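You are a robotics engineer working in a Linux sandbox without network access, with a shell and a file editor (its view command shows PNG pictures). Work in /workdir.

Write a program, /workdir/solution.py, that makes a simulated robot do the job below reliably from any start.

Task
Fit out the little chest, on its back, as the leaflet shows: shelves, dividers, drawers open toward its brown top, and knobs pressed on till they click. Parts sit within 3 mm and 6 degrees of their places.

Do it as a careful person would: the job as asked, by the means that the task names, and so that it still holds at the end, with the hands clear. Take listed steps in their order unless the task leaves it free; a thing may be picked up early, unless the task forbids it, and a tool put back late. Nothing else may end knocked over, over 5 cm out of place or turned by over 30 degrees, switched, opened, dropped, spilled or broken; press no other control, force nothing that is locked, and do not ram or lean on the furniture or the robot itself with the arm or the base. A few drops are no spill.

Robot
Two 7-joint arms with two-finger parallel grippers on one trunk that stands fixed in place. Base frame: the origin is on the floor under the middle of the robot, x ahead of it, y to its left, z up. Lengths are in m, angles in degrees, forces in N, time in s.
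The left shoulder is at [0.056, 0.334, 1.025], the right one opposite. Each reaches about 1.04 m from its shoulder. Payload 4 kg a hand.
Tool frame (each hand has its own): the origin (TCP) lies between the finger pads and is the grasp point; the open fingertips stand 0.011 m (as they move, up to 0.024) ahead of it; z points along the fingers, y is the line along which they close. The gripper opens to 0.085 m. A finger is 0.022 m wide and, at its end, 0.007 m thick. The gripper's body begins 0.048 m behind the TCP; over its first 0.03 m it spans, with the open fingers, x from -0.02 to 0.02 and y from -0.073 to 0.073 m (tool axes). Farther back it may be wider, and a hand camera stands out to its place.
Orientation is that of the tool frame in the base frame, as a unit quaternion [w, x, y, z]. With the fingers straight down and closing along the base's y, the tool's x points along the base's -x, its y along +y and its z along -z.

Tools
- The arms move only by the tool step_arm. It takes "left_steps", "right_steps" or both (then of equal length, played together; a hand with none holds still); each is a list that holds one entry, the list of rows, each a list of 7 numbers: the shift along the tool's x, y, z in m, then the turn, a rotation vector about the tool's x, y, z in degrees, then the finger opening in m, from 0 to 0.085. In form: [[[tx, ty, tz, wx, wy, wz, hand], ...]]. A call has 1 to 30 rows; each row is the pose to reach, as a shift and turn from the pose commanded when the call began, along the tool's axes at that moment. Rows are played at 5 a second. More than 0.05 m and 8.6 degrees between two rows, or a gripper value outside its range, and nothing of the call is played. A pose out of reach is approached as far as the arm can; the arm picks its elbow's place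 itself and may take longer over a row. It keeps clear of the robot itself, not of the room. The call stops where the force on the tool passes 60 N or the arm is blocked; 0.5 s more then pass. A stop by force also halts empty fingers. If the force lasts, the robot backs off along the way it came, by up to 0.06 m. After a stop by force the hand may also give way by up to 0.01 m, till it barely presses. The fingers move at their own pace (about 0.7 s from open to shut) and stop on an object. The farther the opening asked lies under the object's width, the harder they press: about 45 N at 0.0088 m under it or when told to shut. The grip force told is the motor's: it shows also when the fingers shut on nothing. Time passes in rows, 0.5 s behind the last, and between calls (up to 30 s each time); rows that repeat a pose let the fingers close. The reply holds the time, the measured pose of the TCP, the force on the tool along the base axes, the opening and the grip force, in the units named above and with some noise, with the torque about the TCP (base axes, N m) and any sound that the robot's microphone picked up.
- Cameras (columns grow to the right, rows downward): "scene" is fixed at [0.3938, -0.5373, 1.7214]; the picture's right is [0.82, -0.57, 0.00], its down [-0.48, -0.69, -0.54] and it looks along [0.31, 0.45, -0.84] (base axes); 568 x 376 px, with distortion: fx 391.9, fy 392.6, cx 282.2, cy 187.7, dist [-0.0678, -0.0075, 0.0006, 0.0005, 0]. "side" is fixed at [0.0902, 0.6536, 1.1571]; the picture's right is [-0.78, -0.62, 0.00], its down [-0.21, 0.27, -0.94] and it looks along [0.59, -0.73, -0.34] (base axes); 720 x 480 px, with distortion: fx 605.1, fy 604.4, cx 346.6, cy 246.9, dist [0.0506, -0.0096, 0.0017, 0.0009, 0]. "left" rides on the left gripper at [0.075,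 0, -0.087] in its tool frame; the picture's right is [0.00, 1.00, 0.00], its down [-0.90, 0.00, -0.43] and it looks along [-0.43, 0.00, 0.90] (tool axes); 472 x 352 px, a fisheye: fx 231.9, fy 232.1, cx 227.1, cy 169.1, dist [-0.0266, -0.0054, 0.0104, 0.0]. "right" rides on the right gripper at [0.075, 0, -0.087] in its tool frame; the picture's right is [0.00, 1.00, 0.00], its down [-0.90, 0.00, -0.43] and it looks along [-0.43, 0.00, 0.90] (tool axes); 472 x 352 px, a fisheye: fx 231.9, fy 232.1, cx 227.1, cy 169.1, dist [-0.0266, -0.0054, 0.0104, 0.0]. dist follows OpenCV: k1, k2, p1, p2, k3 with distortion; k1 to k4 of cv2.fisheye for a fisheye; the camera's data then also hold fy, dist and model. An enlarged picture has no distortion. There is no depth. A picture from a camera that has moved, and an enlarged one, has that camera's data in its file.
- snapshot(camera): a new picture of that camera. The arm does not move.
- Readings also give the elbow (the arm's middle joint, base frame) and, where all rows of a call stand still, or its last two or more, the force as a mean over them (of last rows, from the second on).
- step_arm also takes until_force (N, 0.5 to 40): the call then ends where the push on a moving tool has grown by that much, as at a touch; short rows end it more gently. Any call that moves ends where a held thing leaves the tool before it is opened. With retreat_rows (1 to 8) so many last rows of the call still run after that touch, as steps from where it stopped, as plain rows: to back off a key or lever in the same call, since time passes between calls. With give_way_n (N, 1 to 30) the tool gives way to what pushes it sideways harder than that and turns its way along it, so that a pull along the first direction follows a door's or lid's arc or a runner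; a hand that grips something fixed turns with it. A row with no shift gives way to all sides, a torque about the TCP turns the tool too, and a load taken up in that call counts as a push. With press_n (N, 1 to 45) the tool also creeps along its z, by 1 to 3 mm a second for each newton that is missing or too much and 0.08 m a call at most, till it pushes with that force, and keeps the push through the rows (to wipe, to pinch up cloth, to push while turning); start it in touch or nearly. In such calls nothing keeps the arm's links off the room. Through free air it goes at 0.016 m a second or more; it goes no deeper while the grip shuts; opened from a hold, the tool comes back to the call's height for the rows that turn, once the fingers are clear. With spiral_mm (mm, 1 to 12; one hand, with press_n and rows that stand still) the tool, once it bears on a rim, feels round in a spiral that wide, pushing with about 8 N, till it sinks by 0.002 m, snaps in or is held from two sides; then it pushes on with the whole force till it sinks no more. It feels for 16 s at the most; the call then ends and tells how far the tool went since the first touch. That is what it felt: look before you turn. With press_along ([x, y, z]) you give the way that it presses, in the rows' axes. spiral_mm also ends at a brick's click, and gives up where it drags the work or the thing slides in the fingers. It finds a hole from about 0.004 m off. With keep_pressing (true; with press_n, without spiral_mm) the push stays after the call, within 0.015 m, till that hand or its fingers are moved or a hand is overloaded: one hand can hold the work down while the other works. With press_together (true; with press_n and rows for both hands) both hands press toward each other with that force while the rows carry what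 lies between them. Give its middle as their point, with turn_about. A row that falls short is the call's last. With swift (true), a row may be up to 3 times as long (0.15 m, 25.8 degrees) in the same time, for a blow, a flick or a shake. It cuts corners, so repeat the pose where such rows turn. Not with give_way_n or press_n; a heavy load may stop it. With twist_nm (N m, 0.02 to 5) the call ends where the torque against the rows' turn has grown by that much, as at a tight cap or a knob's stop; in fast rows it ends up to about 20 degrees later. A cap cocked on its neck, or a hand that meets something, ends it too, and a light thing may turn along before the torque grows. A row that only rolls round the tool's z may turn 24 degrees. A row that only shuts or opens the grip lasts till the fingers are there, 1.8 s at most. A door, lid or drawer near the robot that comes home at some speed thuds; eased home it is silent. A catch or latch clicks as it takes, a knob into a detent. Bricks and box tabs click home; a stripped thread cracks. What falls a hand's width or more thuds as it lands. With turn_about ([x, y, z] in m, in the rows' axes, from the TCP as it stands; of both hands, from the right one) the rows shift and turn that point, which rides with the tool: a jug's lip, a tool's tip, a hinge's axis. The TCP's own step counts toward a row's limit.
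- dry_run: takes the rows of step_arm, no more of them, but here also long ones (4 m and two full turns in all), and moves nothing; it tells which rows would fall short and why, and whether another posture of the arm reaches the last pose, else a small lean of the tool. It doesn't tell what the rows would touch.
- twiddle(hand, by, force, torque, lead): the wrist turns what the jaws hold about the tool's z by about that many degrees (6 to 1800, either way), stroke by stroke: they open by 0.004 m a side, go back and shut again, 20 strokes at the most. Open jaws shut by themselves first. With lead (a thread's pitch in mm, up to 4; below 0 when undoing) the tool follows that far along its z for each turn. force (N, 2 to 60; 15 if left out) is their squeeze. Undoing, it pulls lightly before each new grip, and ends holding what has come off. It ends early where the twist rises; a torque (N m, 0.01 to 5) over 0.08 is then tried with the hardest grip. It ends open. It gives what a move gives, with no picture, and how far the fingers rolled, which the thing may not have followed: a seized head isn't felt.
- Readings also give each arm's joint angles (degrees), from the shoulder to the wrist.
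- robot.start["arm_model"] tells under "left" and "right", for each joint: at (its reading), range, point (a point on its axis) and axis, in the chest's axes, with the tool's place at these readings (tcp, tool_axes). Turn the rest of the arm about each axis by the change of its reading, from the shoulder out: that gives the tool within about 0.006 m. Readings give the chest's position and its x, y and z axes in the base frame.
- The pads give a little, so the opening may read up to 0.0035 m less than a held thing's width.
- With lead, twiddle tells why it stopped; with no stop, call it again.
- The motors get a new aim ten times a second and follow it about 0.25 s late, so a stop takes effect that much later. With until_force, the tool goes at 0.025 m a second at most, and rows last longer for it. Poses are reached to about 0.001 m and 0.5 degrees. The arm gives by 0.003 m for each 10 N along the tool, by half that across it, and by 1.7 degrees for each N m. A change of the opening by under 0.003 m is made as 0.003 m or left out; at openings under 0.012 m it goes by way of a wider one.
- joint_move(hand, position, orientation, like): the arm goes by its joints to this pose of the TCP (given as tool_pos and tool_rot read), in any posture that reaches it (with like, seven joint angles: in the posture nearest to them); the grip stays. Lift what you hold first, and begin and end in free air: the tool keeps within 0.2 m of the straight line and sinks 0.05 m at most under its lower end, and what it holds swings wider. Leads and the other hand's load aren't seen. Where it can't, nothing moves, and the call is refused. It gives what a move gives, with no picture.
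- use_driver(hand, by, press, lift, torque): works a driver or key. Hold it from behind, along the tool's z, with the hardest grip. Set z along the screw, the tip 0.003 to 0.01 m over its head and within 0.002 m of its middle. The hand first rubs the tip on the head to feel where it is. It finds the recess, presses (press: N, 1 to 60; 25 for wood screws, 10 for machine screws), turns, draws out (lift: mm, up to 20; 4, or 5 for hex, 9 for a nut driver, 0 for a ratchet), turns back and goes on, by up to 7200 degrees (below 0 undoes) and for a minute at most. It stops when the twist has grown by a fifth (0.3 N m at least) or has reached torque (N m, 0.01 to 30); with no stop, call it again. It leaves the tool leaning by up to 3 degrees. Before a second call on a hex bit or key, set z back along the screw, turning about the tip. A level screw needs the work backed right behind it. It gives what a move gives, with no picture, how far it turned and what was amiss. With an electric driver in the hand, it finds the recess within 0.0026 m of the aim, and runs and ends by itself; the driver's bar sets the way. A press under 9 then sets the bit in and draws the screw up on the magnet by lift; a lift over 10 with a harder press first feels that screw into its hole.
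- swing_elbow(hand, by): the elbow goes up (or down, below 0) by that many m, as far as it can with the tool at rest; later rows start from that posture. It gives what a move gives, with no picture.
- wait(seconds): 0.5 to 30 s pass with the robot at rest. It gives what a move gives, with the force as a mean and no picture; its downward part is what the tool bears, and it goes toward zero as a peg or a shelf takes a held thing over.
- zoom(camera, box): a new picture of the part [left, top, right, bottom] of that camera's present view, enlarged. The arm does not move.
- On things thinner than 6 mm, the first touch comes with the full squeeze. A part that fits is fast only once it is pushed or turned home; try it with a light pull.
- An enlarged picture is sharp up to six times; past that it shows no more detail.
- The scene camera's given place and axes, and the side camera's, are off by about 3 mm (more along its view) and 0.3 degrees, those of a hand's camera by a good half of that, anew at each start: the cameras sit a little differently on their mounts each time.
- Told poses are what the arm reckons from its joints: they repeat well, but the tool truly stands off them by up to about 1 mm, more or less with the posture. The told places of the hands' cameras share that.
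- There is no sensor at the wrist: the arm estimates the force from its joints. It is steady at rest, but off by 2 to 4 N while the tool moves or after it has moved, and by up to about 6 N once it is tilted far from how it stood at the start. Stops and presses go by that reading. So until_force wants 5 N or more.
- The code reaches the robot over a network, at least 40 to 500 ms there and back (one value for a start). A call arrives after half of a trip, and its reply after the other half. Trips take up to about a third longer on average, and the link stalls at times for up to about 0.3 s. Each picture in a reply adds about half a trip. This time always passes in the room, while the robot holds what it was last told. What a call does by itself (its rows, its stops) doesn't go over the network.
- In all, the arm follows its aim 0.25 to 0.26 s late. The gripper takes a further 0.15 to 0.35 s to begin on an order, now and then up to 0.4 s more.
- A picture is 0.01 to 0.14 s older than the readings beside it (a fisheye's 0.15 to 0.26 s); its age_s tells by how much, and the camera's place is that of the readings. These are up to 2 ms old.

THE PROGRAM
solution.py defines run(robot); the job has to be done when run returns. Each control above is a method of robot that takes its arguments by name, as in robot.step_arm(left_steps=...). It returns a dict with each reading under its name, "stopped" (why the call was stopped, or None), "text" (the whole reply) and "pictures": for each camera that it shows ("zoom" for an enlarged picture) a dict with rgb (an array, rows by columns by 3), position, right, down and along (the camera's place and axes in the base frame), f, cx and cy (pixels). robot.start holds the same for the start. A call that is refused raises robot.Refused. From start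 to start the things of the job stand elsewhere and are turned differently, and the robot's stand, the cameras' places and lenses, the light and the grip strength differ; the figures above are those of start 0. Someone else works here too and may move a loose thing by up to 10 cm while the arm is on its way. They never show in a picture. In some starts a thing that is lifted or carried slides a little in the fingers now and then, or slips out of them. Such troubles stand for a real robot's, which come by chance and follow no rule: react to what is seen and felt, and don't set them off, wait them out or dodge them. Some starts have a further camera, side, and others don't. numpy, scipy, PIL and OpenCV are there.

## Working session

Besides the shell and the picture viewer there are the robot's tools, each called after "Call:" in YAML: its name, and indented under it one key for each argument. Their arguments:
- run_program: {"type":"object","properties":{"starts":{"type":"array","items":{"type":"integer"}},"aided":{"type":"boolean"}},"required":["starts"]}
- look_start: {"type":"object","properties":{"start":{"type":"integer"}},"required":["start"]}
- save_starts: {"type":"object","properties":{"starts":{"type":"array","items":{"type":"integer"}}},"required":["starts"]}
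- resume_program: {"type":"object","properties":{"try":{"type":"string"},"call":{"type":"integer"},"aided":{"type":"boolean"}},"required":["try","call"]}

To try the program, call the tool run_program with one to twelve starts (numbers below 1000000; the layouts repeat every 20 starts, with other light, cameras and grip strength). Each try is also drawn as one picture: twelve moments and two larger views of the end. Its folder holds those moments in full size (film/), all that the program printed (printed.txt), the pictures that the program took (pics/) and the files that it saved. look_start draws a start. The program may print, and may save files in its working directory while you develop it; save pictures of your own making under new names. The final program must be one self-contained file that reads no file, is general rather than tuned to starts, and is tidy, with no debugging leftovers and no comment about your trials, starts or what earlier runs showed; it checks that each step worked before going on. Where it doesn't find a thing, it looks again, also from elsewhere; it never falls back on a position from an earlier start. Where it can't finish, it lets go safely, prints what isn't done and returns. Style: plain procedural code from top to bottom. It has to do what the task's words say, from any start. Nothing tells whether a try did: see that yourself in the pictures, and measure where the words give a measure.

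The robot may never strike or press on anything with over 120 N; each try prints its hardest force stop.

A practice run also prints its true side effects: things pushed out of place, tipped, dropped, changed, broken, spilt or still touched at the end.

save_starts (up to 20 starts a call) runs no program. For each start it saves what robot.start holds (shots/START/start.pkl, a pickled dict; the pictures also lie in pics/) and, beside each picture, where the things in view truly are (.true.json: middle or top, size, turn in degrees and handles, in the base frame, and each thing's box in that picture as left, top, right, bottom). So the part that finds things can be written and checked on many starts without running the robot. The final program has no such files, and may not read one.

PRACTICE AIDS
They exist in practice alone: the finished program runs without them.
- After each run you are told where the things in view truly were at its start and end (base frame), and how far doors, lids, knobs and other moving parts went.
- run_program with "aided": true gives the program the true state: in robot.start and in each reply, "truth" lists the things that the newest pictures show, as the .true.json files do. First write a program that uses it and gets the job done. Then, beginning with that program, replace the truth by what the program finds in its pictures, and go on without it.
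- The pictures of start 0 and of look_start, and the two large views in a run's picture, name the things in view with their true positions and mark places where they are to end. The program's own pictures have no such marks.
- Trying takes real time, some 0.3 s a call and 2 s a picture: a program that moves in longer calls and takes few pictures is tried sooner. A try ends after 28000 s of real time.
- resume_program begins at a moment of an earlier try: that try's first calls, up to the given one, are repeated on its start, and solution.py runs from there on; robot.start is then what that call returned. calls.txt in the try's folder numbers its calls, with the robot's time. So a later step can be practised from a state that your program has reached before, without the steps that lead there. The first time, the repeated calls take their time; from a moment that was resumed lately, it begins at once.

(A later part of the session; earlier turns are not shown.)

```bash
cd /workdir && cat src/d_plan.py
```

```text
# ---------------------------------------------------------------- choosing how to hold a part

TILTS = (-35, -25, -16, -8, 0, 8, 16, 25, 35, 45)
HOVER, SLACK, TIGHT = 0.02, 0.007, 0.003


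def tool_frame(tip, closing, back, width):
    """The tool's pose with its fingertips' middle at a point, closing along one direction and reaching in from another."""
    return frame(tip + back * fingertip(width), np.c_[np.cross(closing, -back), closing, -back])


def side_grasps(part):
    """Grasps across a board or a drawer, from each of its sides, with the fingers tilted more or less."""
    ways = []
    for closing, quarter, tilt in product((X, -X, Y, -Y, Z, -Z), range(0, 360, 90), TILTS):
        width = 2 * np.abs(closing) @ part.half
        if width > 0.08:
            continue
        out, along, back = about(closing, quarter + np.array([0, 90, tilt])) @ (X if closing[2] else Z)
        deep, long = np.abs([out, along]) @ part.half
        thin = min(deep, long) if tilt == 45 else deep
        room = 2 * thin - min(0.007, thin) - 0.001 - 0.011 * abs(np.sin(np.radians(tilt)))
        bite = min(0.008, room / np.cos(np.radians(tilt)))
        shifts = [0, -0.4 * long, 0.4 * long] if long > 0.05 or part.name == "divider" else [0]
        by_edges = part.kind == "board" and width > 0.01
        rolls = (0, -5, 5, -9, 9, -13, 13) if part.kind == "board" and quarter == 0 and not by_edges else (0,)
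        for shift, roll in product([long - min(0.007, long)] if tilt == 45 else shifts, rolls):
            anchor = out * (deep - min(0.007, deep)) + along * shift
            pose = tool_frame(anchor - back * bite, closing, back, width)
            cost = (tilt / 30) ** 2 + (roll / 7) ** 2 + 0.8 * (shift != 0) + 2 * (width > 0.07) + 3 * (quarter != 0)
            ways.append((turned(pose, roll * X, anchor), pose, width, cost, by_edges))
    return ways


def peg_grasps(part):
    """Grasps on a drawer's peg, for one that stands too far off for any other."""
    ways = []
    for yaw, tilt in product(range(0, 360, 20), (-45, -35, -25, 25, 35, 45)):
        closing = about(Z, yaw) @ Y
        back = about(closing, tilt) @ Z
        tip = (part.half[2] + 0.0008) * Z + 0.0015 * unit(back * (1, 1, 0)) + 0.011 * unit(Z - back * back[2])
        pose = tool_frame(tip, closing, back, 2 * PEG_RADIUS)
        ways.append((pose, pose, 2 * PEG_RADIUS, 6.0, True))
    return ways


def knob_grasps():
    """Grasps across a knob's head, and by its ends for one that lies hemmed in."""
    sides = [(Y, about(Y, quarter + tilt) @ Z, (tilt / 30) ** 2 + 1.5 * (quarter != 0)) for quarter, tilt in product(range(0, 360, 90), TILTS)]
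    ways = []
    for closing, back, cost in sides + [(Z, X, 5.0), (-Z, X, 5.0)]:
        for bite, shift, extra in ((0.004, 0, 0), (0.004, 0.005, 2), (0.004, -0.005, 2), (-0.0015, 0, 3)):
            if bite > 0 or back[2] > 0.65:
                pose = tool_frame(np.cross(closing, back) * shift - back * bite, closing, back, 2 * HEAD_RADIUS)
                ways.append((pose, pose, 2 * HEAD_RADIUS, cost + extra, closing is not Y))
    return ways


@lru_cache(None)
def grasps(name):
    """Ways to hold a part, in its frame: the tool's pose as it grips and once the part is free, the width, a cost,
    and whether the grasp only serves to move the part about."""
    part = next(part for part in S.parts if part.name == name)
    ways = knob_grasps() if part.kind == "knob" else side_grasps(part) + (peg_grasps(part) if part.kind == "drawer" else [])
    gripping, carrying, width, cost, makeshift = map(np.array, zip(*ways))
    return SimpleNamespace(gripping=gripping, carrying=carrying, width=width, cost=cost, makeshift=makeshift)


def clearance(poses, openings, boxes, most=0.008):
    """How far the hand stays from the boxes at each pose."""
    room = np.zeros(len(poses))
    for opening in np.unique(openings):
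        for chunk in np.array_split(np.flatnonzero(openings == opening), 1 + len(poses) // 500):
            room[chunk] = gap(carry(poses[chunk], hand_points(opening)), boxes, most)
    return room


def open_for(width, slack=SLACK):
    return np.minimum(width + 2 * slack, FULL_OPEN)


def entry_height(part):
    """How far above its place a part first meets the chest or the peg."""
    return {"knob": PEG_HEIGHT, "divider": DIVIDER[2]}.get(part.name, DEPTH)


def taking_cost(hand, part, poses, tools, widths, slack=SLACK):
    """The cost of each grasp (columns) on the part at each of the poses (rows), for taking it up or setting it down.
    With less than the usual slack, the fingers may graze things."""
    graze = (SLACK - slack) / 3
    tools, widths = poses[:, None] @ tools, np.broadcast_to(widths, (len(poses), len(widths)))
    cost = strain(hand, raised(tools, 0.012)) + np.where(np.abs(tools[..., 2, 1]) < 0.85, 4 * np.abs(tools[..., 2, 1]), np.inf)
    cost += 8 * np.maximum(side_of(hand) * (S.bench[1, 3] - tools[..., 1, 3]) - 0.1, 0)
    able = np.isfinite(cost)
    floor = np.minimum(*(clearance(tools[able], opening, ground_boxes()) for opening in (widths[able], open_for(widths[able], slack))))
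    cost[able] += np.where(floor > 0.0002 - graze, 0, np.inf)
    able = np.isfinite(cost)
    room = np.minimum(*(clearance(withdrawn(tools[able], up), open_for(widths[able], slack), obstacles(part)) for up in (0, 0.025)))
    cost[able] += np.where(room > 0.001 - graze, ((0.008 - room) / 0.004) ** 2, np.inf)
    return cost


def spare_height(part, tools, widths):
    """How far above its place the fingers have to let the part go, to keep clear of its neighbours."""
    spare = np.full(len(tools), np.inf)
    for height in np.arange(0, {"divider": 0.0021, "knob": 0.0001}.get(part.name, 0.031), 0.002):
        left = np.flatnonzero(np.isinf(spare))
        spare[left[clearance(raised(tools[left], height), widths[left] + SLACK, obstacles(part)) > 0.0015]] = height
    return spare


def fitting_cost(hand, part, goals, ways):
    """The cost of each grasp (columns) for fitting the part at each of the goals (rows)."""
    tools = goals[:, None] @ ways.carrying
    cost = np.maximum(strain(hand, tools), strain(hand, raised(tools, entry_height(part) + HOVER)))
    eye = (tools @ S.mount[hand])[..., :3, 3] - raised(goals, part.half[2])[:, None, :3, 3]
    cost += (np.maximum(np.degrees(np.arccos(unit(eye)[..., 2])) - 45, 0) / 8) ** 2 + np.where(ways.makeshift, np.inf, 0)
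    cost += np.where(tools[..., 2, 2] < -0.8, 0, np.inf)
    if part.kind == "knob":
        cost += 2 * dot(tools[..., :3, 1], unit((watch_pose(other(hand))[:3, 3] - tools[..., :3, 3]) * (1, 1, 0))) ** 2
    able = np.isfinite(cost)
    cost[able] += spare_height(part, tools[able], np.broadcast_to(ways.width, cost.shape)[able]) / 0.015
    return cost


def alike_poses(part, pose):
    """The poses in which the part looks the same."""
    return pose @ frame(R=about(Z, np.arange(0, 360, {"knob": 15, "board": 180, "drawer": 360}[part.kind])))


def resting_places(part):
    """Poses in which the part could be set down on free spots of the mat."""
    spots = carry(S.bench, grid(np.arange(-0.11, 0.13, 0.02), np.arange(-0.38, 0.39, 0.02), [MAT_Z + 0.008]))
    room = gap(spots[:, None], obstacles(part), 0.1) - 0.1 * np.abs(spots[:, 0] - 0.55)
    places = []
    for side in (-1, 1):
        mine = side * (spots[:, 1] - S.bench[1, 3]) > 0
        for spot in distinct(frame(spots[mine]), room[mine], 3, 0.07):
            for R in STANCES[part.kind][:1 if part.kind == "board" else None]:
                middle = spot[:3, 3] + (np.abs(R[2]) @ part.half - 0.008) * Z
                places += list(frame(middle, about(Z, np.arange(0, 360, 30)) @ R))
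    places = np.array(places)
    points = carry(places, skin([(np.eye(4), part.half)], 0.012))
    on_mat = np.ptp(ground(points.reshape(-1, 3)).reshape(len(places), -1), axis=1) == 0
    return places[on_mat & (gap(points, obstacles(part)) > 0.012)]


def meeting(hand, grasp, width, ways, ending):
    """For a board that one hand has in a grasp: a cost, the grasp in which the other hand can take it over, and its pose for that."""
    taker, opening = other(hand), open_for(SHELF[1])
    angles = np.degrees(np.arccos(np.clip(ways.carrying[:, :3, 2] @ grasp[:3, 2], -1, 1)))
    cost = np.where((angles > 60) & (angles < 120), ending.min(0) + ways.cost, np.inf)
    for way in np.argsort(cost)[:min(np.isfinite(cost).sum(), 40)]:
        second = ways.carrying[way]
        room = min(gap(carry(second, hand_points(opening)), hand_at(grasp, open_for(width))),
                   gap(carry(grasp, hand_points(open_for(width))), hand_at(second, opening)))
        z, y = -unit(grasp[:3, 2] + second[:3, 2]), side_of(hand) * unit(second[:3, 2] - grasp[:3, 2])
        poses = frame(S.chest[:3, 3] + (-0.03, 0, 0.16), turn(grid([0], (-15, 0, 15), (-30, -15, 0, 15, 30))) @ np.array([np.cross(y, z), y, z]))
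        effort = strain(hand, poses @ grasp) + np.maximum(strain(taker, poses @ second), strain(taker, poses @ second @ frame(-0.08 * Z)))
        if room > 0.012 and np.isfinite(effort.min()):
            return cost[way] + effort.min(), way, poses[effort.argmin()]
    return np.inf, None, None


def plan(part, seats, slack):
    """The hand, the grasp and the target for a part's next move: a seat, or else the other hand or a spot on the mat."""
    ways, sources = grasps(part.name), alike_poses(part, part.pose)
    if part.kind == "board" and not part.racked:
        sources = np.r_[sources, sources @ frame(R=about(X, 180))]
    goals = np.concatenate([alike_poses(part, seat.pose) for seat in seats])
    doubt = np.random.default_rng(part.misses).uniform(0, 3 * max(part.misses - 1, 0), len(ways.cost))
    take = {hand: taking_cost(hand, part, sources, ways.gripping, ways.width, slack) + ways.cost + doubt for hand in HANDS}
    ending = {hand: fitting_cost(hand, part, goals, ways) for hand in HANDS}

    def job(hand, way, target, seat=None, passing=None):
        return SimpleNamespace(hand=hand, source=sources[take[hand][:, way].argmin()], gripping=ways.gripping[way], carrying=ways.carrying[way],
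                               width=ways.width[way], slack=slack, target=target, seat=seat, passing=passing)

    def cheapest(costs):
        totals = np.array([take[hand].min(0) + costs[hand] for hand in HANDS])
        h, target, way = np.unravel_index(totals.argmin(), totals.shape)
        return totals.min(), HANDS[h], way, target

    def seat_of(goal):
        return goals[goal], seats[goal * len(seats) // len(goals)]

    cost, hand, way, goal = cheapest(ending)
    options = [] if part.adrift and part.kind == "drawer" else [(cost, job(hand, way, *seat_of(goal)))]
    if options and cost < 12:
        return options[0][1]
    for hand in HANDS if part.kind == "board" else ():
        first = take[hand].min(0)
        for way in np.argsort(first)[:min(np.isfinite(first).sum(), 12)]:
            cost, second, pose = meeting(hand, ways.carrying[way], ways.width[way], ways, ending[other(hand)])
            if pose is not None:
                passing = SimpleNamespace(pose=pose, grasp=ways.carrying[second], width=ways.width[second])
                options.append((first[way] + cost, job(hand, way, *seat_of(ending[other(hand)][:, second].argmin()), passing)))
    places = resting_places(part)
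    there = {hand: taking_cost(hand, part, places, ways.carrying, ways.width) for hand in HANDS}
    onward = ending
    for _ in range(3):
        rest = np.min([(there[hand] + ways.cost + onward[hand].min(0)).min(1) for hand in HANDS], 0)
        staging = {hand: there[hand] + rest[:, None] + 5 for hand in HANDS}
        onward = {hand: np.r_[ending[hand], staging[hand]] for hand in HANDS}
    cost, hand, way, place = cheapest(staging)
    cost, best = min(options + [(cost, job(hand, way, places[place]))], key=lambda option: option[0])
    return best if np.isfinite(cost) else None


def pointing():
    """Poses of the shut fingers, turned and tilted in various ways, with their lowest point at the origin."""
    angles = grid(np.arange(0, 360, 15), TILTS[:-1])
    R = about(Z, angles[:, 0]) @ DOWN @ about(Y, angles[:, 1])
    return frame(R[:, :, 0] * 0.011 * np.sign(np.round(R[:, 2, :1], 3)) - R[:, :, 2] * fingertip(0), R)


def plan_shove(part):
    """Poses of the shut fingers beside a part, and the shift by which they can push it to a freer and nearer spot; or None twice."""
    ways, solid = grasps(part.name), part_boxes(part, part.pose)
    shifts = np.multiply.outer((0.02, 0.045), about(Z, np.arange(0, 360, 30)) @ X).reshape(-1, 3)
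    shifts = shifts[vacant(part, shifted(part.pose, shifts / 2)) & vacant(part, shifted(part.pose, shifts))]
    goals = shifted(part.pose, shifts)
    handy = np.min([taking_cost(hand, part, goals, ways.gripping, ways.width).min(1) for hand in HANDS], 0)
    home = carry(S.bench, np.array([(-0.06, -0.25, 0), (-0.06, 0.25, 0)]))
    far = np.linalg.norm(goals[:, None, :3, 3] - home, axis=-1).min(1)
    middle = np.r_[part.pose[:2, 3], min(part.pose[2, 3], corners(part, part.pose)[:, 2].min() + 0.012)]
    for shift in shifts[np.argsort(np.minimum(handy, 15) + 60 * far)]:
        poses = shifted(pointing()[:, None], middle - np.outer(np.arange(0.006, 0.12, 0.003), unit(shift)))
        poses = poses[np.arange(len(poses)), (gap(carry(poses, hand_points(0)), solid) > 0.004).argmax(1)]
        room = np.minimum(*(clearance(T, np.zeros(len(T)), obstacles(part) + ground_boxes()) for T in (poses, shifted(poses, shift))))
        able = (room > 0.001) & np.isfinite(np.minimum(*(strain(hand, raised(poses, 0.02)) for hand in HANDS)))
        if able.any():
            return poses[able], shift
    return None, None


def leaflet():
    """The seats in the chest, in the order in which they are to be filled."""
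    across = about(Z, -90)
    seats = [("shelf", frame((*place, -SHELF[2] / 2), across)) for place in SHELF_PLACES]
    seats += [("divider", frame((*place, -DIVIDER[2] / 2))) for place in DIVIDER_PLACES]
    drawers = [(colour, frame((*place, DRAWER_SEAT), across)) for colour, _, place in DRAWERS]
    seats += drawers + [("knob", raised(pose, KNOB_SEAT)) for _, pose in drawers]
    return [SimpleNamespace(name=name, pose=S.chest @ pose, part=None) for name, pose in seats]
```

```bash
cd /workdir && cat src/e_work.py src/z_debug.py
```

```text
# ---------------------------------------------------------------- handling parts

PECK = 0.003


def rise(hand, by):
    """Lift the load straight up, or draw the fingers out from round a part."""
    start, heights = S.aim[hand], np.r_[np.arange(0.004, by, 0.008), by, by]
    play(hand, list(within_reach(hand, raised(start, heights) if S.load[hand] else withdrawn(start, heights[:, None]))))


def let_go(hand):
    """Open the fingers a little and lift them clear."""
    load, S.load[hand] = S.load[hand], None
    load.part.pose = squared(load.part, tool(hand) @ load.hold)
    load.part.spot, load.part.adrift = load.part.pose[:3, 3], False
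    grip(hand, min(load.width + SLACK, FULL_OPEN))
    rise(hand, 0.035)


def lost(hand):
    """Whether the hand is without a load; one that has slipped out is to be looked for under the hand."""
    load = S.load[hand]
    if load and not holding(hand):
        S.load[hand], load.part.pose, load.part.spot = None, None, (tool(hand) @ load.hold)[:3, 3]
        load.part.spot[2] = S.chest[2, 3] - 0.03
        log("LOST", load.part.name, np.round(load.part.spot, 3))  #DBG
        rise(hand, 0.04)
    return S.load[hand] is None


def close_on(hand, part, goal, hold, width):
    """Reach to a pose and shut the fingers on the part; False, with the fingers open, if they don't get it."""
    move(hand, goal, step=0.005, rest=1, until_force=10)
    miss, opening = difference(goal, tool(hand))[:3], S.opening[hand]
    if np.linalg.norm(miss) < 0.003:
        if max(width - 0.006, 0.002) < grip(hand, 0) < width + 0.004:
            S.load[hand] = SimpleNamespace(part=part, hold=shifted(hold, -miss * (1, 0, 1)), width=width)
            return True
        grip(hand, opening)
    return False


def take(part, job):
    """Pick a part up; False if it isn't where it was or the fingers don't get it."""
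    hand, part.pose = job.hand, job.source
    part.misses += 1
    if not travel(hand, withdrawn(part.pose @ job.gripping, 0.03), open_for(job.width, job.slack)):
        return False
    view = picture(hand, corners(part, part.pose, 0.015))
    flat = None if part.adrift else rested(part, part.pose)
    spread = leeway(part, part.pose, flat is not None) * (0.25 if part.adrift else 1)
    pose, backing = fit(part.looks, part.pose, [view], spread, around(part), flat, (0.003, 0.002, 0.001, 0.0006))
    if backing < 0.55:
        pose, backing = polish(part.looks, pose, [view], spread, around(part), part.pose if flat is None else flat)
    log("take", part.name, "backing %.2f" % backing, "moved", dstr(part.pose, pose), "flat", flat is not None)  #DBG
    if backing < max(0.56 - 0.06 * part.misses, 0.3):
        return False
    part.pose, goal = pose, pose @ job.gripping
    move(hand, withdrawn(goal, 0.018))
    if not close_on(hand, part, goal, inverse(job.carrying), job.width):
        rise(hand, 0.03)
        return False
    set_racked(part, False)
    part.misses = 0
    rise(hand, 0.016)
    return not lost(hand)


def check_hold(hand, views):
    """Find from the pictures how the load sits in the fingers, also where it has slid or swung; False if it doesn't show."""
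    load, T = S.load[hand], views[0].fix @ tool(hand)
    looks, expected, blockers = load.part.looks, T @ load.hold, in_sight_line(hand)
    closing = np.abs(load.hold[1, :3])
    spread = np.r_[0.0015 - 0.0012 * closing, 0.15 + closing]
    pose, backing = fit(looks, expected, views, spread, blockers)
    if backing < 0.68:
        step = min(np.degrees(0.004 / np.linalg.norm(load.part.half)), 10)
        slides = grid(np.arange(-0.009, 0.0091, 0.0015), [0], np.arange(-0.006, 0.0151, 0.0015))
        pinch = frame((fingertip(load.width) - 0.007) * Z)
        poses = (T @ pinch @ frame(slides[:, None], about(Y, np.arange(-90, 90.1, step))) @ inverse(pinch) @ load.hold).reshape(-1, 4, 4)
        spread = np.r_[0.002 - 0.0016 * closing, 0.5 + step * closing]
        starts = [expected] + sift(looks, poses, views, 0.002, None, 40 if load.part.kind == "knob" else 10, 0.002)
        slid = max((fit(looks, start, views, spread, blockers) for start in starts), key=lambda found: found[1])
        slid = polish(looks, slid[0], views, spread, blockers)
        if slid[1] > backing + 0.07:
            pose, backing = slid
    log("   hold", load.part.name, "backing %.2f" % backing, dstr(expected, pose))  #DBG
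    if backing > 0.5:
        load.hold = inverse(T) @ pose
    return backing > 0.5


def set_down(hand, place):
    """Stand the load on the mat."""
    load = S.load[hand]
    if travel(hand, raised(place @ inverse(load.hold), 0.035)):
        check_hold(hand, [picture(hand, corners(load.part, tool(hand) @ load.hold, 0.02))])
        goal = place @ inverse(load.hold)
        if np.isinf(taking_cost(hand, load.part, place[None], inverse(load.hold)[None], np.array([load.width]))[0, 0]):
            goal = raised(S.aim[hand], -0.05)
        move(hand, raised(goal, max(S.aim[hand][2, 3] - goal[2, 3], 0.03)))
        for force in (8, 14):
            if lost(hand) or sink(hand, raised(goal, -0.002), force, 0.004) < 0.006:
                break
    if not lost(hand):
        let_go(hand)


def put_aside(hand):
    """Stand a load that wouldn't go in on the mat, upright if it can be, else as it hangs."""
    load = S.load[hand]
    places = resting_places(load.part)
    cost = taking_cost(hand, load.part, places, inverse(load.hold)[None], np.array([load.width]))[:, 0] + 10 * (1 - places[:, 2, 2])
    if np.isinf(cost).all():
        places = frame(places[:, :3, 3], (tool(hand) @ load.hold)[:3, :3])
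        places = raised(places, ground(places[:, :3, 3]) - corners(load.part, places)[..., 2].min(1))
        cost = np.minimum(strain(hand, places @ inverse(load.hold)), 100) + apart(places, tool(hand))[0]
    set_down(hand, places[cost.argmin()])


def hand_over(hand, passing):
    """Give the load to the other hand; False if it stays where it was or is lost."""
    load, taker = S.load[hand], other(hand)
    back = frame(-0.08 * Z)
    if not travel(hand, passing.pose @ inverse(load.hold)) or not cross(taker, passing.pose @ passing.grasp @ back, open_for(passing.width)):
        return False
    for distance in (0.06, 0.025):
        if lost(hand) or not check_hold(hand, [picture(taker, corners(load.part, tool(hand) @ load.hold, 0.012))]):
            break
        goal = tool(hand) @ load.hold @ passing.grasp
        move(taker, goal @ frame(-distance * Z), rest=1)
    else:
        if close_on(taker, load.part, goal, inverse(passing.grasp), passing.width):
            S.load[hand] = None
    empty = hand if S.load[taker] else taker
    grip(empty, open_for(load.width if S.load[taker] else passing.width))
    move(empty, S.aim[empty] @ back, step=0.015)
    stand_by(empty, watch_pose(empty))
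    return empty == hand


# ---------------------------------------------------------------- fitting parts in

def in_sight_line(hand, but=None):
    """What may hide things while the hand works at the chest."""
    return chest_boxes(S.chest) + loose_boxes(but) + hand_at(tool(hand), S.reading[hand + "_grip_width"])


def both_views(hand, points):
    """Pictures of the points from the working hand and, with the whole chest, from the other."""
    stand_by(other(hand), watch_pose(other(hand)))
    load = S.load[hand]
    blockers = in_sight_line(hand) + (part_boxes(load.part, tool(hand) @ load.hold) if load else [])
    rim = carry(S.chest, grid((-OUTER[0], OUTER[0]), (-OUTER[1], OUTER[1]), [0]))
    return [aligned(picture(hand, points), blockers), aligned(picture(other(hand), np.r_[points, rim]), blockers)]


def host(seat):
    """The drawer whose peg a knob's seat is on."""
    return min((part for part in S.parts if part.kind == "drawer" and part.placed), key=lambda part: apart(part.pose, seat.pose)[0])


def sight(hand, seat, goal):
    """Look at the load and its seat. Returns the tool's pose that would seat it and the load's pose, or None twice."""
    load = S.load[hand]
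    part = load.part
    opening = corners(part, raised(goal, entry_height(part)), 0.0)[::2]
    views = both_views(hand, np.r_[corners(part, tool(hand) @ load.hold, 0.008), ball(opening.mean(0), 0.06), opening])
    if lost(hand) or not check_hold(hand, views):
        return None, None
    pose = views[0].fix @ tool(hand) @ load.hold
    if part.kind == "knob":
        drawer = host(seat)
        drawer.pose, _ = fit(drawer.looks, drawer.pose, views, (0.001, 0.001, 0.001, 0.5, 0.5, 0.5),
                             in_sight_line(hand, drawer) + part_boxes(part, pose))
        seat.pose = drawer.pose @ frame(KNOB_SEAT * Z)
        log("   host", drawer.name, "backing %.2f" % _, np.round((seat.pose[:3, 3] - goal[:3, 3]) * 1000, 1))  #DBG
        goal = frame(seat.pose[:3, 3], goal[:3, :3])
    return inverse(views[0].fix) @ goal @ inverse(load.hold), pose


def line_up(hand, seat, goal):
    """Hold the load over its seat and look, till it hangs as it should. Returns the tool's pose that would seat it, or None."""
    load = S.load[hand]
    seated = goal @ inverse(load.hold)
    for _ in range(3):
        planned = seated
        if not travel(hand, raised(planned, entry_height(load.part) + HOVER)):
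            break
        seated, _ = sight(hand, seat, goal)
        if seated is None or apart(seated, planned)[1] < 4:
            return seated
        way = SimpleNamespace(carrying=inverse(load.hold)[None], width=np.array([load.width]), makeshift=False)
        if np.isinf(fitting_cost(hand, load.part, goal[None], way)[0, 0]):
            break
    return None


def feel_in(hand, seated, height, slack):
    """Tap round the estimate till the load sinks into an opening that lies so high over its seat and leaves that slack
    along the load's x and y. Returns the tool's pose that seats it from there, or None."""
    load = S.load[hand]
    place, lever = seated @ load.hold, np.radians(load.part.half[1::-1]) * (load.part.kind != "knob")
    errors = np.random.default_rng(2).normal(size=(700, 3)) * (0.0008, 0.0008, 0.25)

    def chance(tries):
        off = np.abs(tries[:, None] - errors)
        return (0.5 + 0.5 * np.tanh((slack - off[..., :2] - off[..., 2:] * lever) / 0.0003)).prod(-1)

    belief, offset, chances = np.ones(len(errors)), np.zeros(3), chance(errors)
    for taps in range(10):
        aim = place @ frame((*offset[:2], 0), about(Z, offset[2])) @ inverse(load.hold)
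        above = raised(aim, height + 0.003)
        back = raised(S.aim[hand], max(above[2, 3] - S.aim[hand][2, 3], 0))
        rows = straight(S.aim[hand], back) + straight(back, above, 0.007) + list(raised(aim, height + np.array([0.003, 0, -PECK, -PECK])))
        if not play(hand, rows, touching=True) or lost(hand):
            return None
        reached = difference(place, tool(hand) @ load.hold)
        log("   peck", np.round(offset * (1000, 1000, 1), 2), "reached", np.round(reached * ((1000,) * 3 + (1,) * 3) - (0, 0, 1000 * (height - PECK), 0, 0, 0), 2))  #DBG
        if reached[2] - height + PECK < (0.0007 + 0.0001 * taps if load.part.kind == "knob" else 0.00135):
            return aim
        belief *= 1 - 0.85 * chance(reached[None, [0, 1, 5]])[0]
        offset = errors[(chances @ belief).argmax()]
    return None


def sink(hand, goal, force=12, step=0.005):
    """Lower the tool to the goal or till it bears; tells how far above the goal it is."""
    move(hand, goal, step=step, rest=1, touching=True, until_force=force)
    return tool(hand)[2, 3] - goal[2, 3]


def press_till_click(hand, seated):
    """Push down ever harder till the knob clicks; False if it doesn't."""
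    for force in (16, 26, 36):
        sink(hand, raised(seated, -0.0005 * force), force, 0.0015)
        if S.clicked:
            break
    return S.clicked


def entered(part, pose, seat):
    """Whether a part at that pose is in a seat or has begun to enter it."""
    off = difference(seat.pose, alike_poses(part, pose)[:, None] @ frame(R=about(Z, (0, 180)))).reshape(-1, 6)
    straight_in = (np.hypot(off[:, 0], off[:, 1]) < 0.0045) & (np.linalg.norm(off[:, 3:], axis=1) < 12)
    return (straight_in & (off[:, 2] < entry_height(part) - 0.002)).any()


def slide_in(hand, seat, goal, seated):
    """Bring the load from above its seat down to where the fingers can let it go; False if it doesn't get there."""
    load = S.load[hand]
    part, entry = load.part, entry_height(load.part)
    slack = {"shelf": (0.0015, 0.0004), "divider": (0.0007, 1), "knob": (0.0011, 0.0011)}.get(part.name, (0.0008, 0.0008))
    seated = feel_in(hand, seated, entry, slack)
    if part.kind == "knob":
        if S.clicked or seated is not None and press_till_click(hand, seated):
            return True
        _, pose = sight(hand, seat, goal)
        return pose is not None and entered(part, pose, seat)
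    if seated is None or sink(hand, raised(seated, entry - 0.012)) > 0.003 or lost(hand):
        return False
    centred, pose = sight(hand, seat, goal)
    log("   inside", pose is not None and dstr(goal, pose))  #DBG
    if pose is None or corners(part, inverse(goal) @ pose)[::2, 2].max() + part.half[2] > entry - 0.005:
        return False
    if part.name == "divider":
        if sink(hand, raised(seated, SLOT + 0.003)) > 0.002 or lost(hand):
            return False
        seated = feel_in(hand, seated, SLOT, (1, 0.0004))
        if seated is None:
            return False
    if part.kind == "drawer":
        seated = shifted(centred, 0.0006 * S.chest[:3, 1])
    spare = min(spare_height(part, seated[None], np.array([load.width]))[0], 0.03)
    return sink(hand, raised(seated, spare or -0.001)) < (0.004 if part.name == "divider" else 0.02)


def best_fit(part, poses, views, blockers):
    """The best of the fits that start from the poses, or None if the part shows at none."""
    fits = [fit(part.looks, pose, views, (0.001, 0.001, 0.002, 0.5, 0.5, 0.5), blockers) for pose in poses]
    pose, backing = max(fits, key=lambda found: found[1])
    log("   best", part.name, np.round([b for _, b in fits], 2))  #DBG
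    return pose if backing > 0.45 else None


def leanings(pose):
    """The poses that a divider can take in its shallow slot."""
    return turned(pose, np.multiply.outer(np.arange(-8, 9, 2), pose[:3, 0]), pose[:3, 3] - (DIVIDER[2] - SLOT) / 2 * Z)


def reach_in(part, poses, by):
    """Take shut fingers to just above the handiest of the poses, from which they are to push the part by a vector."""
    room = np.minimum(*(clearance(T, np.zeros(len(T)), obstacles(part)) for T in (poses, shifted(poses, by))))
    cost = np.array([strain(hand, raised(poses, 0.02)) + 300 * (0.008 - room) + apart(poses, S.aim[hand])[0] for hand in HANDS])
    h, k = np.unravel_index(cost.argmin(), cost.shape)
    return (HANDS[h], poses[k]) if travel(HANDS[h], raised(poses[k], 0.02), 0) else (None, None)


def push_home(part, seat):
    """Press a part down onto its seat with shut fingers, and tell which hand did it."""
    spot = carry(part.pose, np.array([(0.016 * (part.kind == "drawer"), 0, part.half[2])]))[0]
    by = (seat.pose[2, 3] - part.pose[2, 3]) * Z
    hand, pose = reach_in(part, shifted(pointing(), spot), by)
    if hand:
        move(hand, raised(pose, 0.006))
        if part.kind == "knob":
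            press_till_click(hand, shifted(pose, by))
        else:
            sink(hand, shifted(pose, by - 0.006 * Z), 15, 0.003)
        rise(hand, 0.04)
        grip(hand, 0.04, False)
    return hand


def push_along(part, poses, by, step):
    """Lower shut fingers to one of the poses and push the part sideways with them."""
    hand, start = reach_in(part, poses, by)
    if hand:
        if sink(hand, start, 8) < 0.003:
            move(hand, shifted(start, by), step=step, rest=1, touching=True, until_force=8)
            move(hand, shifted(S.aim[hand], -0.006 * unit(by)), step=0.003)
        rise(hand, 0.04)


def shove(part):
    """Push a part that no grasp can get at to a better spot."""
    poses, shift = plan_shove(part)
    log("SHOVE", part.name, shift)  #DBG
    if shift is not None:
        push_along(part, poses, shift + 0.005 * unit(shift), 0.005)
        part.spot = part.spot + shift / 2


def straighten(seat):
    """See that the dividers beside a drawer's seat stand upright, and push back those that lean over it."""
    middle = seat.pose[:3, 3] - DRAWER_SEAT * Z
    for place in S.seats:
        offset = difference(frame(middle, S.chest[:3, :3]), place.pose)
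        if place.name != "divider" or abs(offset[0]) > 0.01 or abs(offset[1]) > 0.05:
            continue
        divider, push = place.part, np.sign(offset[1]) * S.chest[:3, 1]
        for _ in range(3):
            view = look(side_hands(middle), middle, 0.09, 0.22)
            blockers = chest_boxes(S.chest) + loose_boxes(divider)
            pose = view and best_fit(divider, leanings(place.pose), [aligned(view, blockers)], blockers)
            lean = 0.007 if pose is None else dot(place.pose[:3, 3] - pose[:3, 3], push) - divider.half[2] * dot(pose[:3, 2], push)
            log("lean", "%.1f" % (1000 * lean), "found", float(pose is not None))  #DBG
            if lean < 0.001:
                break
            R = about(push, np.array(TILTS[1:-2]))[:, None] @ S.chest[:3, :3] @ about(Z, np.array([-90, 90])) @ DOWN
            tip = place.pose[:3, 3] + (divider.half[2] - 0.008) * Z - 0.026 * push
            push_along(divider, frame(tip - R[..., 2] * fingertip(0), R).reshape(-1, 4, 4), 0.013 * push, 0.002)


def see_home(hand, seat, part):
    """Check that a part sits in its seat, and press it down if it stands proud; False if it isn't there or won't go down."""
    goal = frame(seat.pose[:3, 3], level(part.pose)[:3, :3])
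    for pushes in range(3):
        views = both_views(hand, np.r_[corners(part, part.pose, 0.008), ball(goal[:3, 3] + part.half[2] * Z, 0.07)])
        poses = raised(goal, np.arange(0, max(part.pose[2, 3] - goal[2, 3], 0) + 0.005, 0.004))
        pose = best_fit(part, np.r_[poses, leanings(goal)] if part.name == "divider" else poses, views, in_sight_line(hand, part))
        part.pose, part.adrift = goal if pose is None and part.kind == "knob" and S.clicked else pose, True
        if part.pose is None:
            break
        log("   seated?", part.name, dstr(goal, part.pose))  #DBG
        if part.pose[2, 3] - goal[2, 3] < 0.002 and (part.kind != "knob" or S.clicked or pushes):
            seat.part, part.placed, S.clicked = part, True, False
            return True
        hand = pushes < 2 and push_home(part, seat) or hand
    return False


def fit_in(hand, seat, goal):
    """Put the load into its seat and see that it sits there; False if it doesn't."""
    part, S.clicked = S.load[hand].part, False
    for _ in range(2):
        seated = line_up(hand, seat, goal)
        done = seated is not None and slide_in(hand, seat, goal, seated)
        if lost(hand):
            break
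        if done:
            let_go(hand)
            return see_home(hand, seat, part)
        rise(hand, max(goal[2, 3] + entry_height(part) + HOVER - (tool(hand) @ S.load[hand].hold)[2, 3], 0.005))
        if lost(hand) or seated is None:
            break
    return False


# ---------------------------------------------------------------- the job

def next_part(name):
    """A loose part of that name, a fallen one first, after more looks round the bench if none is known; None if none shows."""
    loose = [part for part in S.parts if part.name == name and not part.placed]
    for round_ in range(5):
        known = [part for part in loose if part.spot is not None]
        if known:
            return min(known, key=lambda part: part.tries + part.spot[0] + part.spot[1] - 3 * (part.pose is None or part.adrift))
        if round_ % 2 and hunt(loose[0], S.chest[:3, 3] - 0.03 * Z, 0.13):
            continue
        S.rounds += 2
        take_stock([view for hand in HANDS for k in (0, 1) if (view := look_over(hand, S.rounds + k))], [name])
    return None


def carry_out(part, job):
    """Take a part and bring it where the job says; True if it is then in its seat."""
    hand = job.hand
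    if not take(part, job):
        return False
    if job.seat is None:
        set_down(hand, job.target)
        return False
    if job.passing and hand_over(hand, job.passing):
        hand = other(hand)
    if not lost(hand) and (hand != job.hand or not job.passing) and fit_in(hand, job.seat, job.target):
        return True
    if not lost(hand):
        put_aside(hand)
    return False


def fill_one(name):
    """Fit one more part of that name into a free seat; False if that fails time and again."""
    seats = [seat for seat in S.seats if seat.name == name and seat.part is None]
    for _ in range(12):
        part = next_part(name)
        if part is None:
            return False
        part.tries += 1
        if not locate(part):
            continue
        seat = next((seat for seat in seats if entered(part, part.pose, seat)), None)
        if seat and see_home(side_hands(part.spot)[0], seat, part):
            return True
        if part.pose is None:
            continue
        job = plan(part, seats, SLACK) or plan(part, seats, TIGHT)
        log_job(part, job)  #DBG
        if job and job.seat and part.kind == "drawer":
            straighten(job.seat)
        if not job:
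            shove(part)
        elif carry_out(part, job):
            return True
    return False


def fit_out():
    """Find the chest and the parts, and go through the leaflet's steps for as long as they succeed."""
    views = find_chest()
    if views is None:
        return
    log("chest", pstr(S.chest), "arm", np.round(S.arm_error["left"] * 1000, 2), [dstr(np.eye(4), S.mount_error[h]) for h in HANDS])  #DBG
    S.seats = leaflet()
    S.parts = [new_part(seat.name) for seat in S.seats]
    take_stock(views, dict.fromkeys(part.name for part in S.parts))
    for part in S.parts: log("stock", part.name, pstr(part.pose))  #DBG
    for name in [seat.name for seat in S.seats]:
        if not fill_one(name):
            break
        log("DONE", name)  #DBG


def run(robot):
    wake(robot)
    S.chest_looks, S.seats = chest_shape(), []
    try:
        fit_out()
    except robot.Refused as refusal:
        print("A call was refused:", refusal)
    for hand in HANDS:
        if not lost(hand):
            put_aside(hand)
    for hand in HANDS:
        stand_by(hand, rest_pose(hand))
    missing = [seat.name for seat in S.seats if seat.part is None] if S.seats else ["everything, as the chest wasn't found"]
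    print("Not done: " + ", ".join(missing) if missing else "The chest is fitted out.")


# ---- development aids
import pickle, sys, time, warnings
warnings.filterwarnings("ignore", "Gimbal")
np.set_printoptions(suppress=True, linewidth=220)
VIEWS = []
CPU = [time.process_time()]
CALLS = [0]
LOG = []
def log(*a):
    if not LOG: LOG.append(open("log.txt", "w"))
    print("[%3d %6.1f c%5.1f]" % (CALLS[0], S.reading.get("time", 0) if hasattr(S, "reading") else 0, time.process_time() - CPU[0]), *a, flush=True, file=LOG[0])
def pstr(T):
    return "None" if T is None else "%s %s" % (np.round(T[:3, 3] * 1000, 1), np.round(Rotation.from_matrix(T[:3, :3]).as_euler("xyz", degrees=True), 1))
def dstr(A, B):
    d = difference(A, B)
    return "(%.2f %.2f %.2f | %.2f %.2f %.2f)" % (*(d[:3] * 1000), *d[3:])
def log_move(hand, aim, n, touching, options):
    CALLS[0] += 1
    r = S.reading; T = tool(hand)
    extra = [l for l in LAST["reply"]["text"].split("\n") if not l.startswith(("left_", "right_", "time", "chest", "left joints", "right joints", "stops so"))]
    q = r[hand + "_joint angles"]
    log("   .", hand[0], "n%d" % n, np.round(T[:3, 3], 3), "err", np.round((T[:3, 3] - aim[:3, 3]) * 1000, 1), "%.1f" % apart(T, aim)[1], "F", r[hand + "_force"], "M", r[hand + "_wrist_torque"],
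        "w%.1f" % (1000 * r[hand + "_grip_width"]), "q", [int(q[i]) for i in (2, 3, 4, 5, 6)], "ey%.2f" % r[hand + "_elbow"][1], "T" if touching else "", options or "", extra or "")
def log_view(view):
    CALLS[0] += 1
    view.n = len(VIEWS)
    VIEWS.append(dict({k: v for k, v in vars(view).items() if k not in ("maps", "rgb", "known_edges", "known_faces")}, tools={h: tool(h) for h in HANDS}, widths={h: S.reading[h + "_grip_width"] for h in HANDS},
                      parts=[(p.name, p.pose, p.placed, not p.racked) for p in S.parts], racks={k: r.pose for k, r in S.racks.items()},
                      load={h: l and (next(i for i, p in enumerate(S.parts) if p is l.part), l.hold, l.width) for h, l in S.load.items()}))
    log("   . view", view.n, view.hand, "f%.0f" % view.f)
    with open("views.pkl", "wb") as f:
        pickle.dump(dict(views=VIEWS, mount=S.mount, shoulder=S.shoulder, mount_error=S.mount_error, arm_error=S.arm_error, chest=S.chest, bench=S.bench), f)
LAST = {}
def log_reply(reply):
    LAST["reply"] = reply
    CALLS[0] += reply is not S.reading
def log_solve(step, res, weight, pixel):
    LAST.update(step=step, res=res, weight=weight, pixel=pixel)
CAND = []
def log_candidate(part, pose, backing, alike):
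    CAND.append((part.name, pose, backing, alike))
def log_part(what, part):
    log(what, part.name, pstr(part.pose), [(round(float(b), 2), round(float(l), 2)) for _, _, b, l in CAND[-6:]]); CAND.clear()
def log_job(part, job):
    if not job: return log("JOB", part.name, job)
    g, e = job.source @ job.gripping, job.target @ job.carrying
    log("JOB", part.name, job.hand, "cost 0 w%.0f tilt %.0f,%.0f" % (job.width * 1000, np.degrees(np.arccos(min(1, -g[2, 2]))), np.degrees(np.arccos(min(1, -e[2, 2])))), "PASS" if job.passing else "seat" if job.seat else "STAGE", pstr(job.target))

DROP = 0.3
_swing = swing
def swing(hand, goal):
    load = S.load[hand]
    if DROP and load and not hasattr(load.part, "fell"):
        random = LAST.setdefault("random", np.random.default_rng(int(S.chest[0, 3] * 1e6)))
        load.part.fell = True
        if random.random() < DROP:
            k = int(random.choice([0, 24, 24] + list(random.integers(25, size=4))))
            _swing(hand, swept(hand, S.aim[hand], goal)[k])
            log("DROPPING", load.part.name, k, pstr(tool(hand) @ load.hold))
            grip(hand, min(load.width + 0.012, FULL_OPEN)); grip(hand, 0)
            return False
    return _swing(hand, goal)
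```

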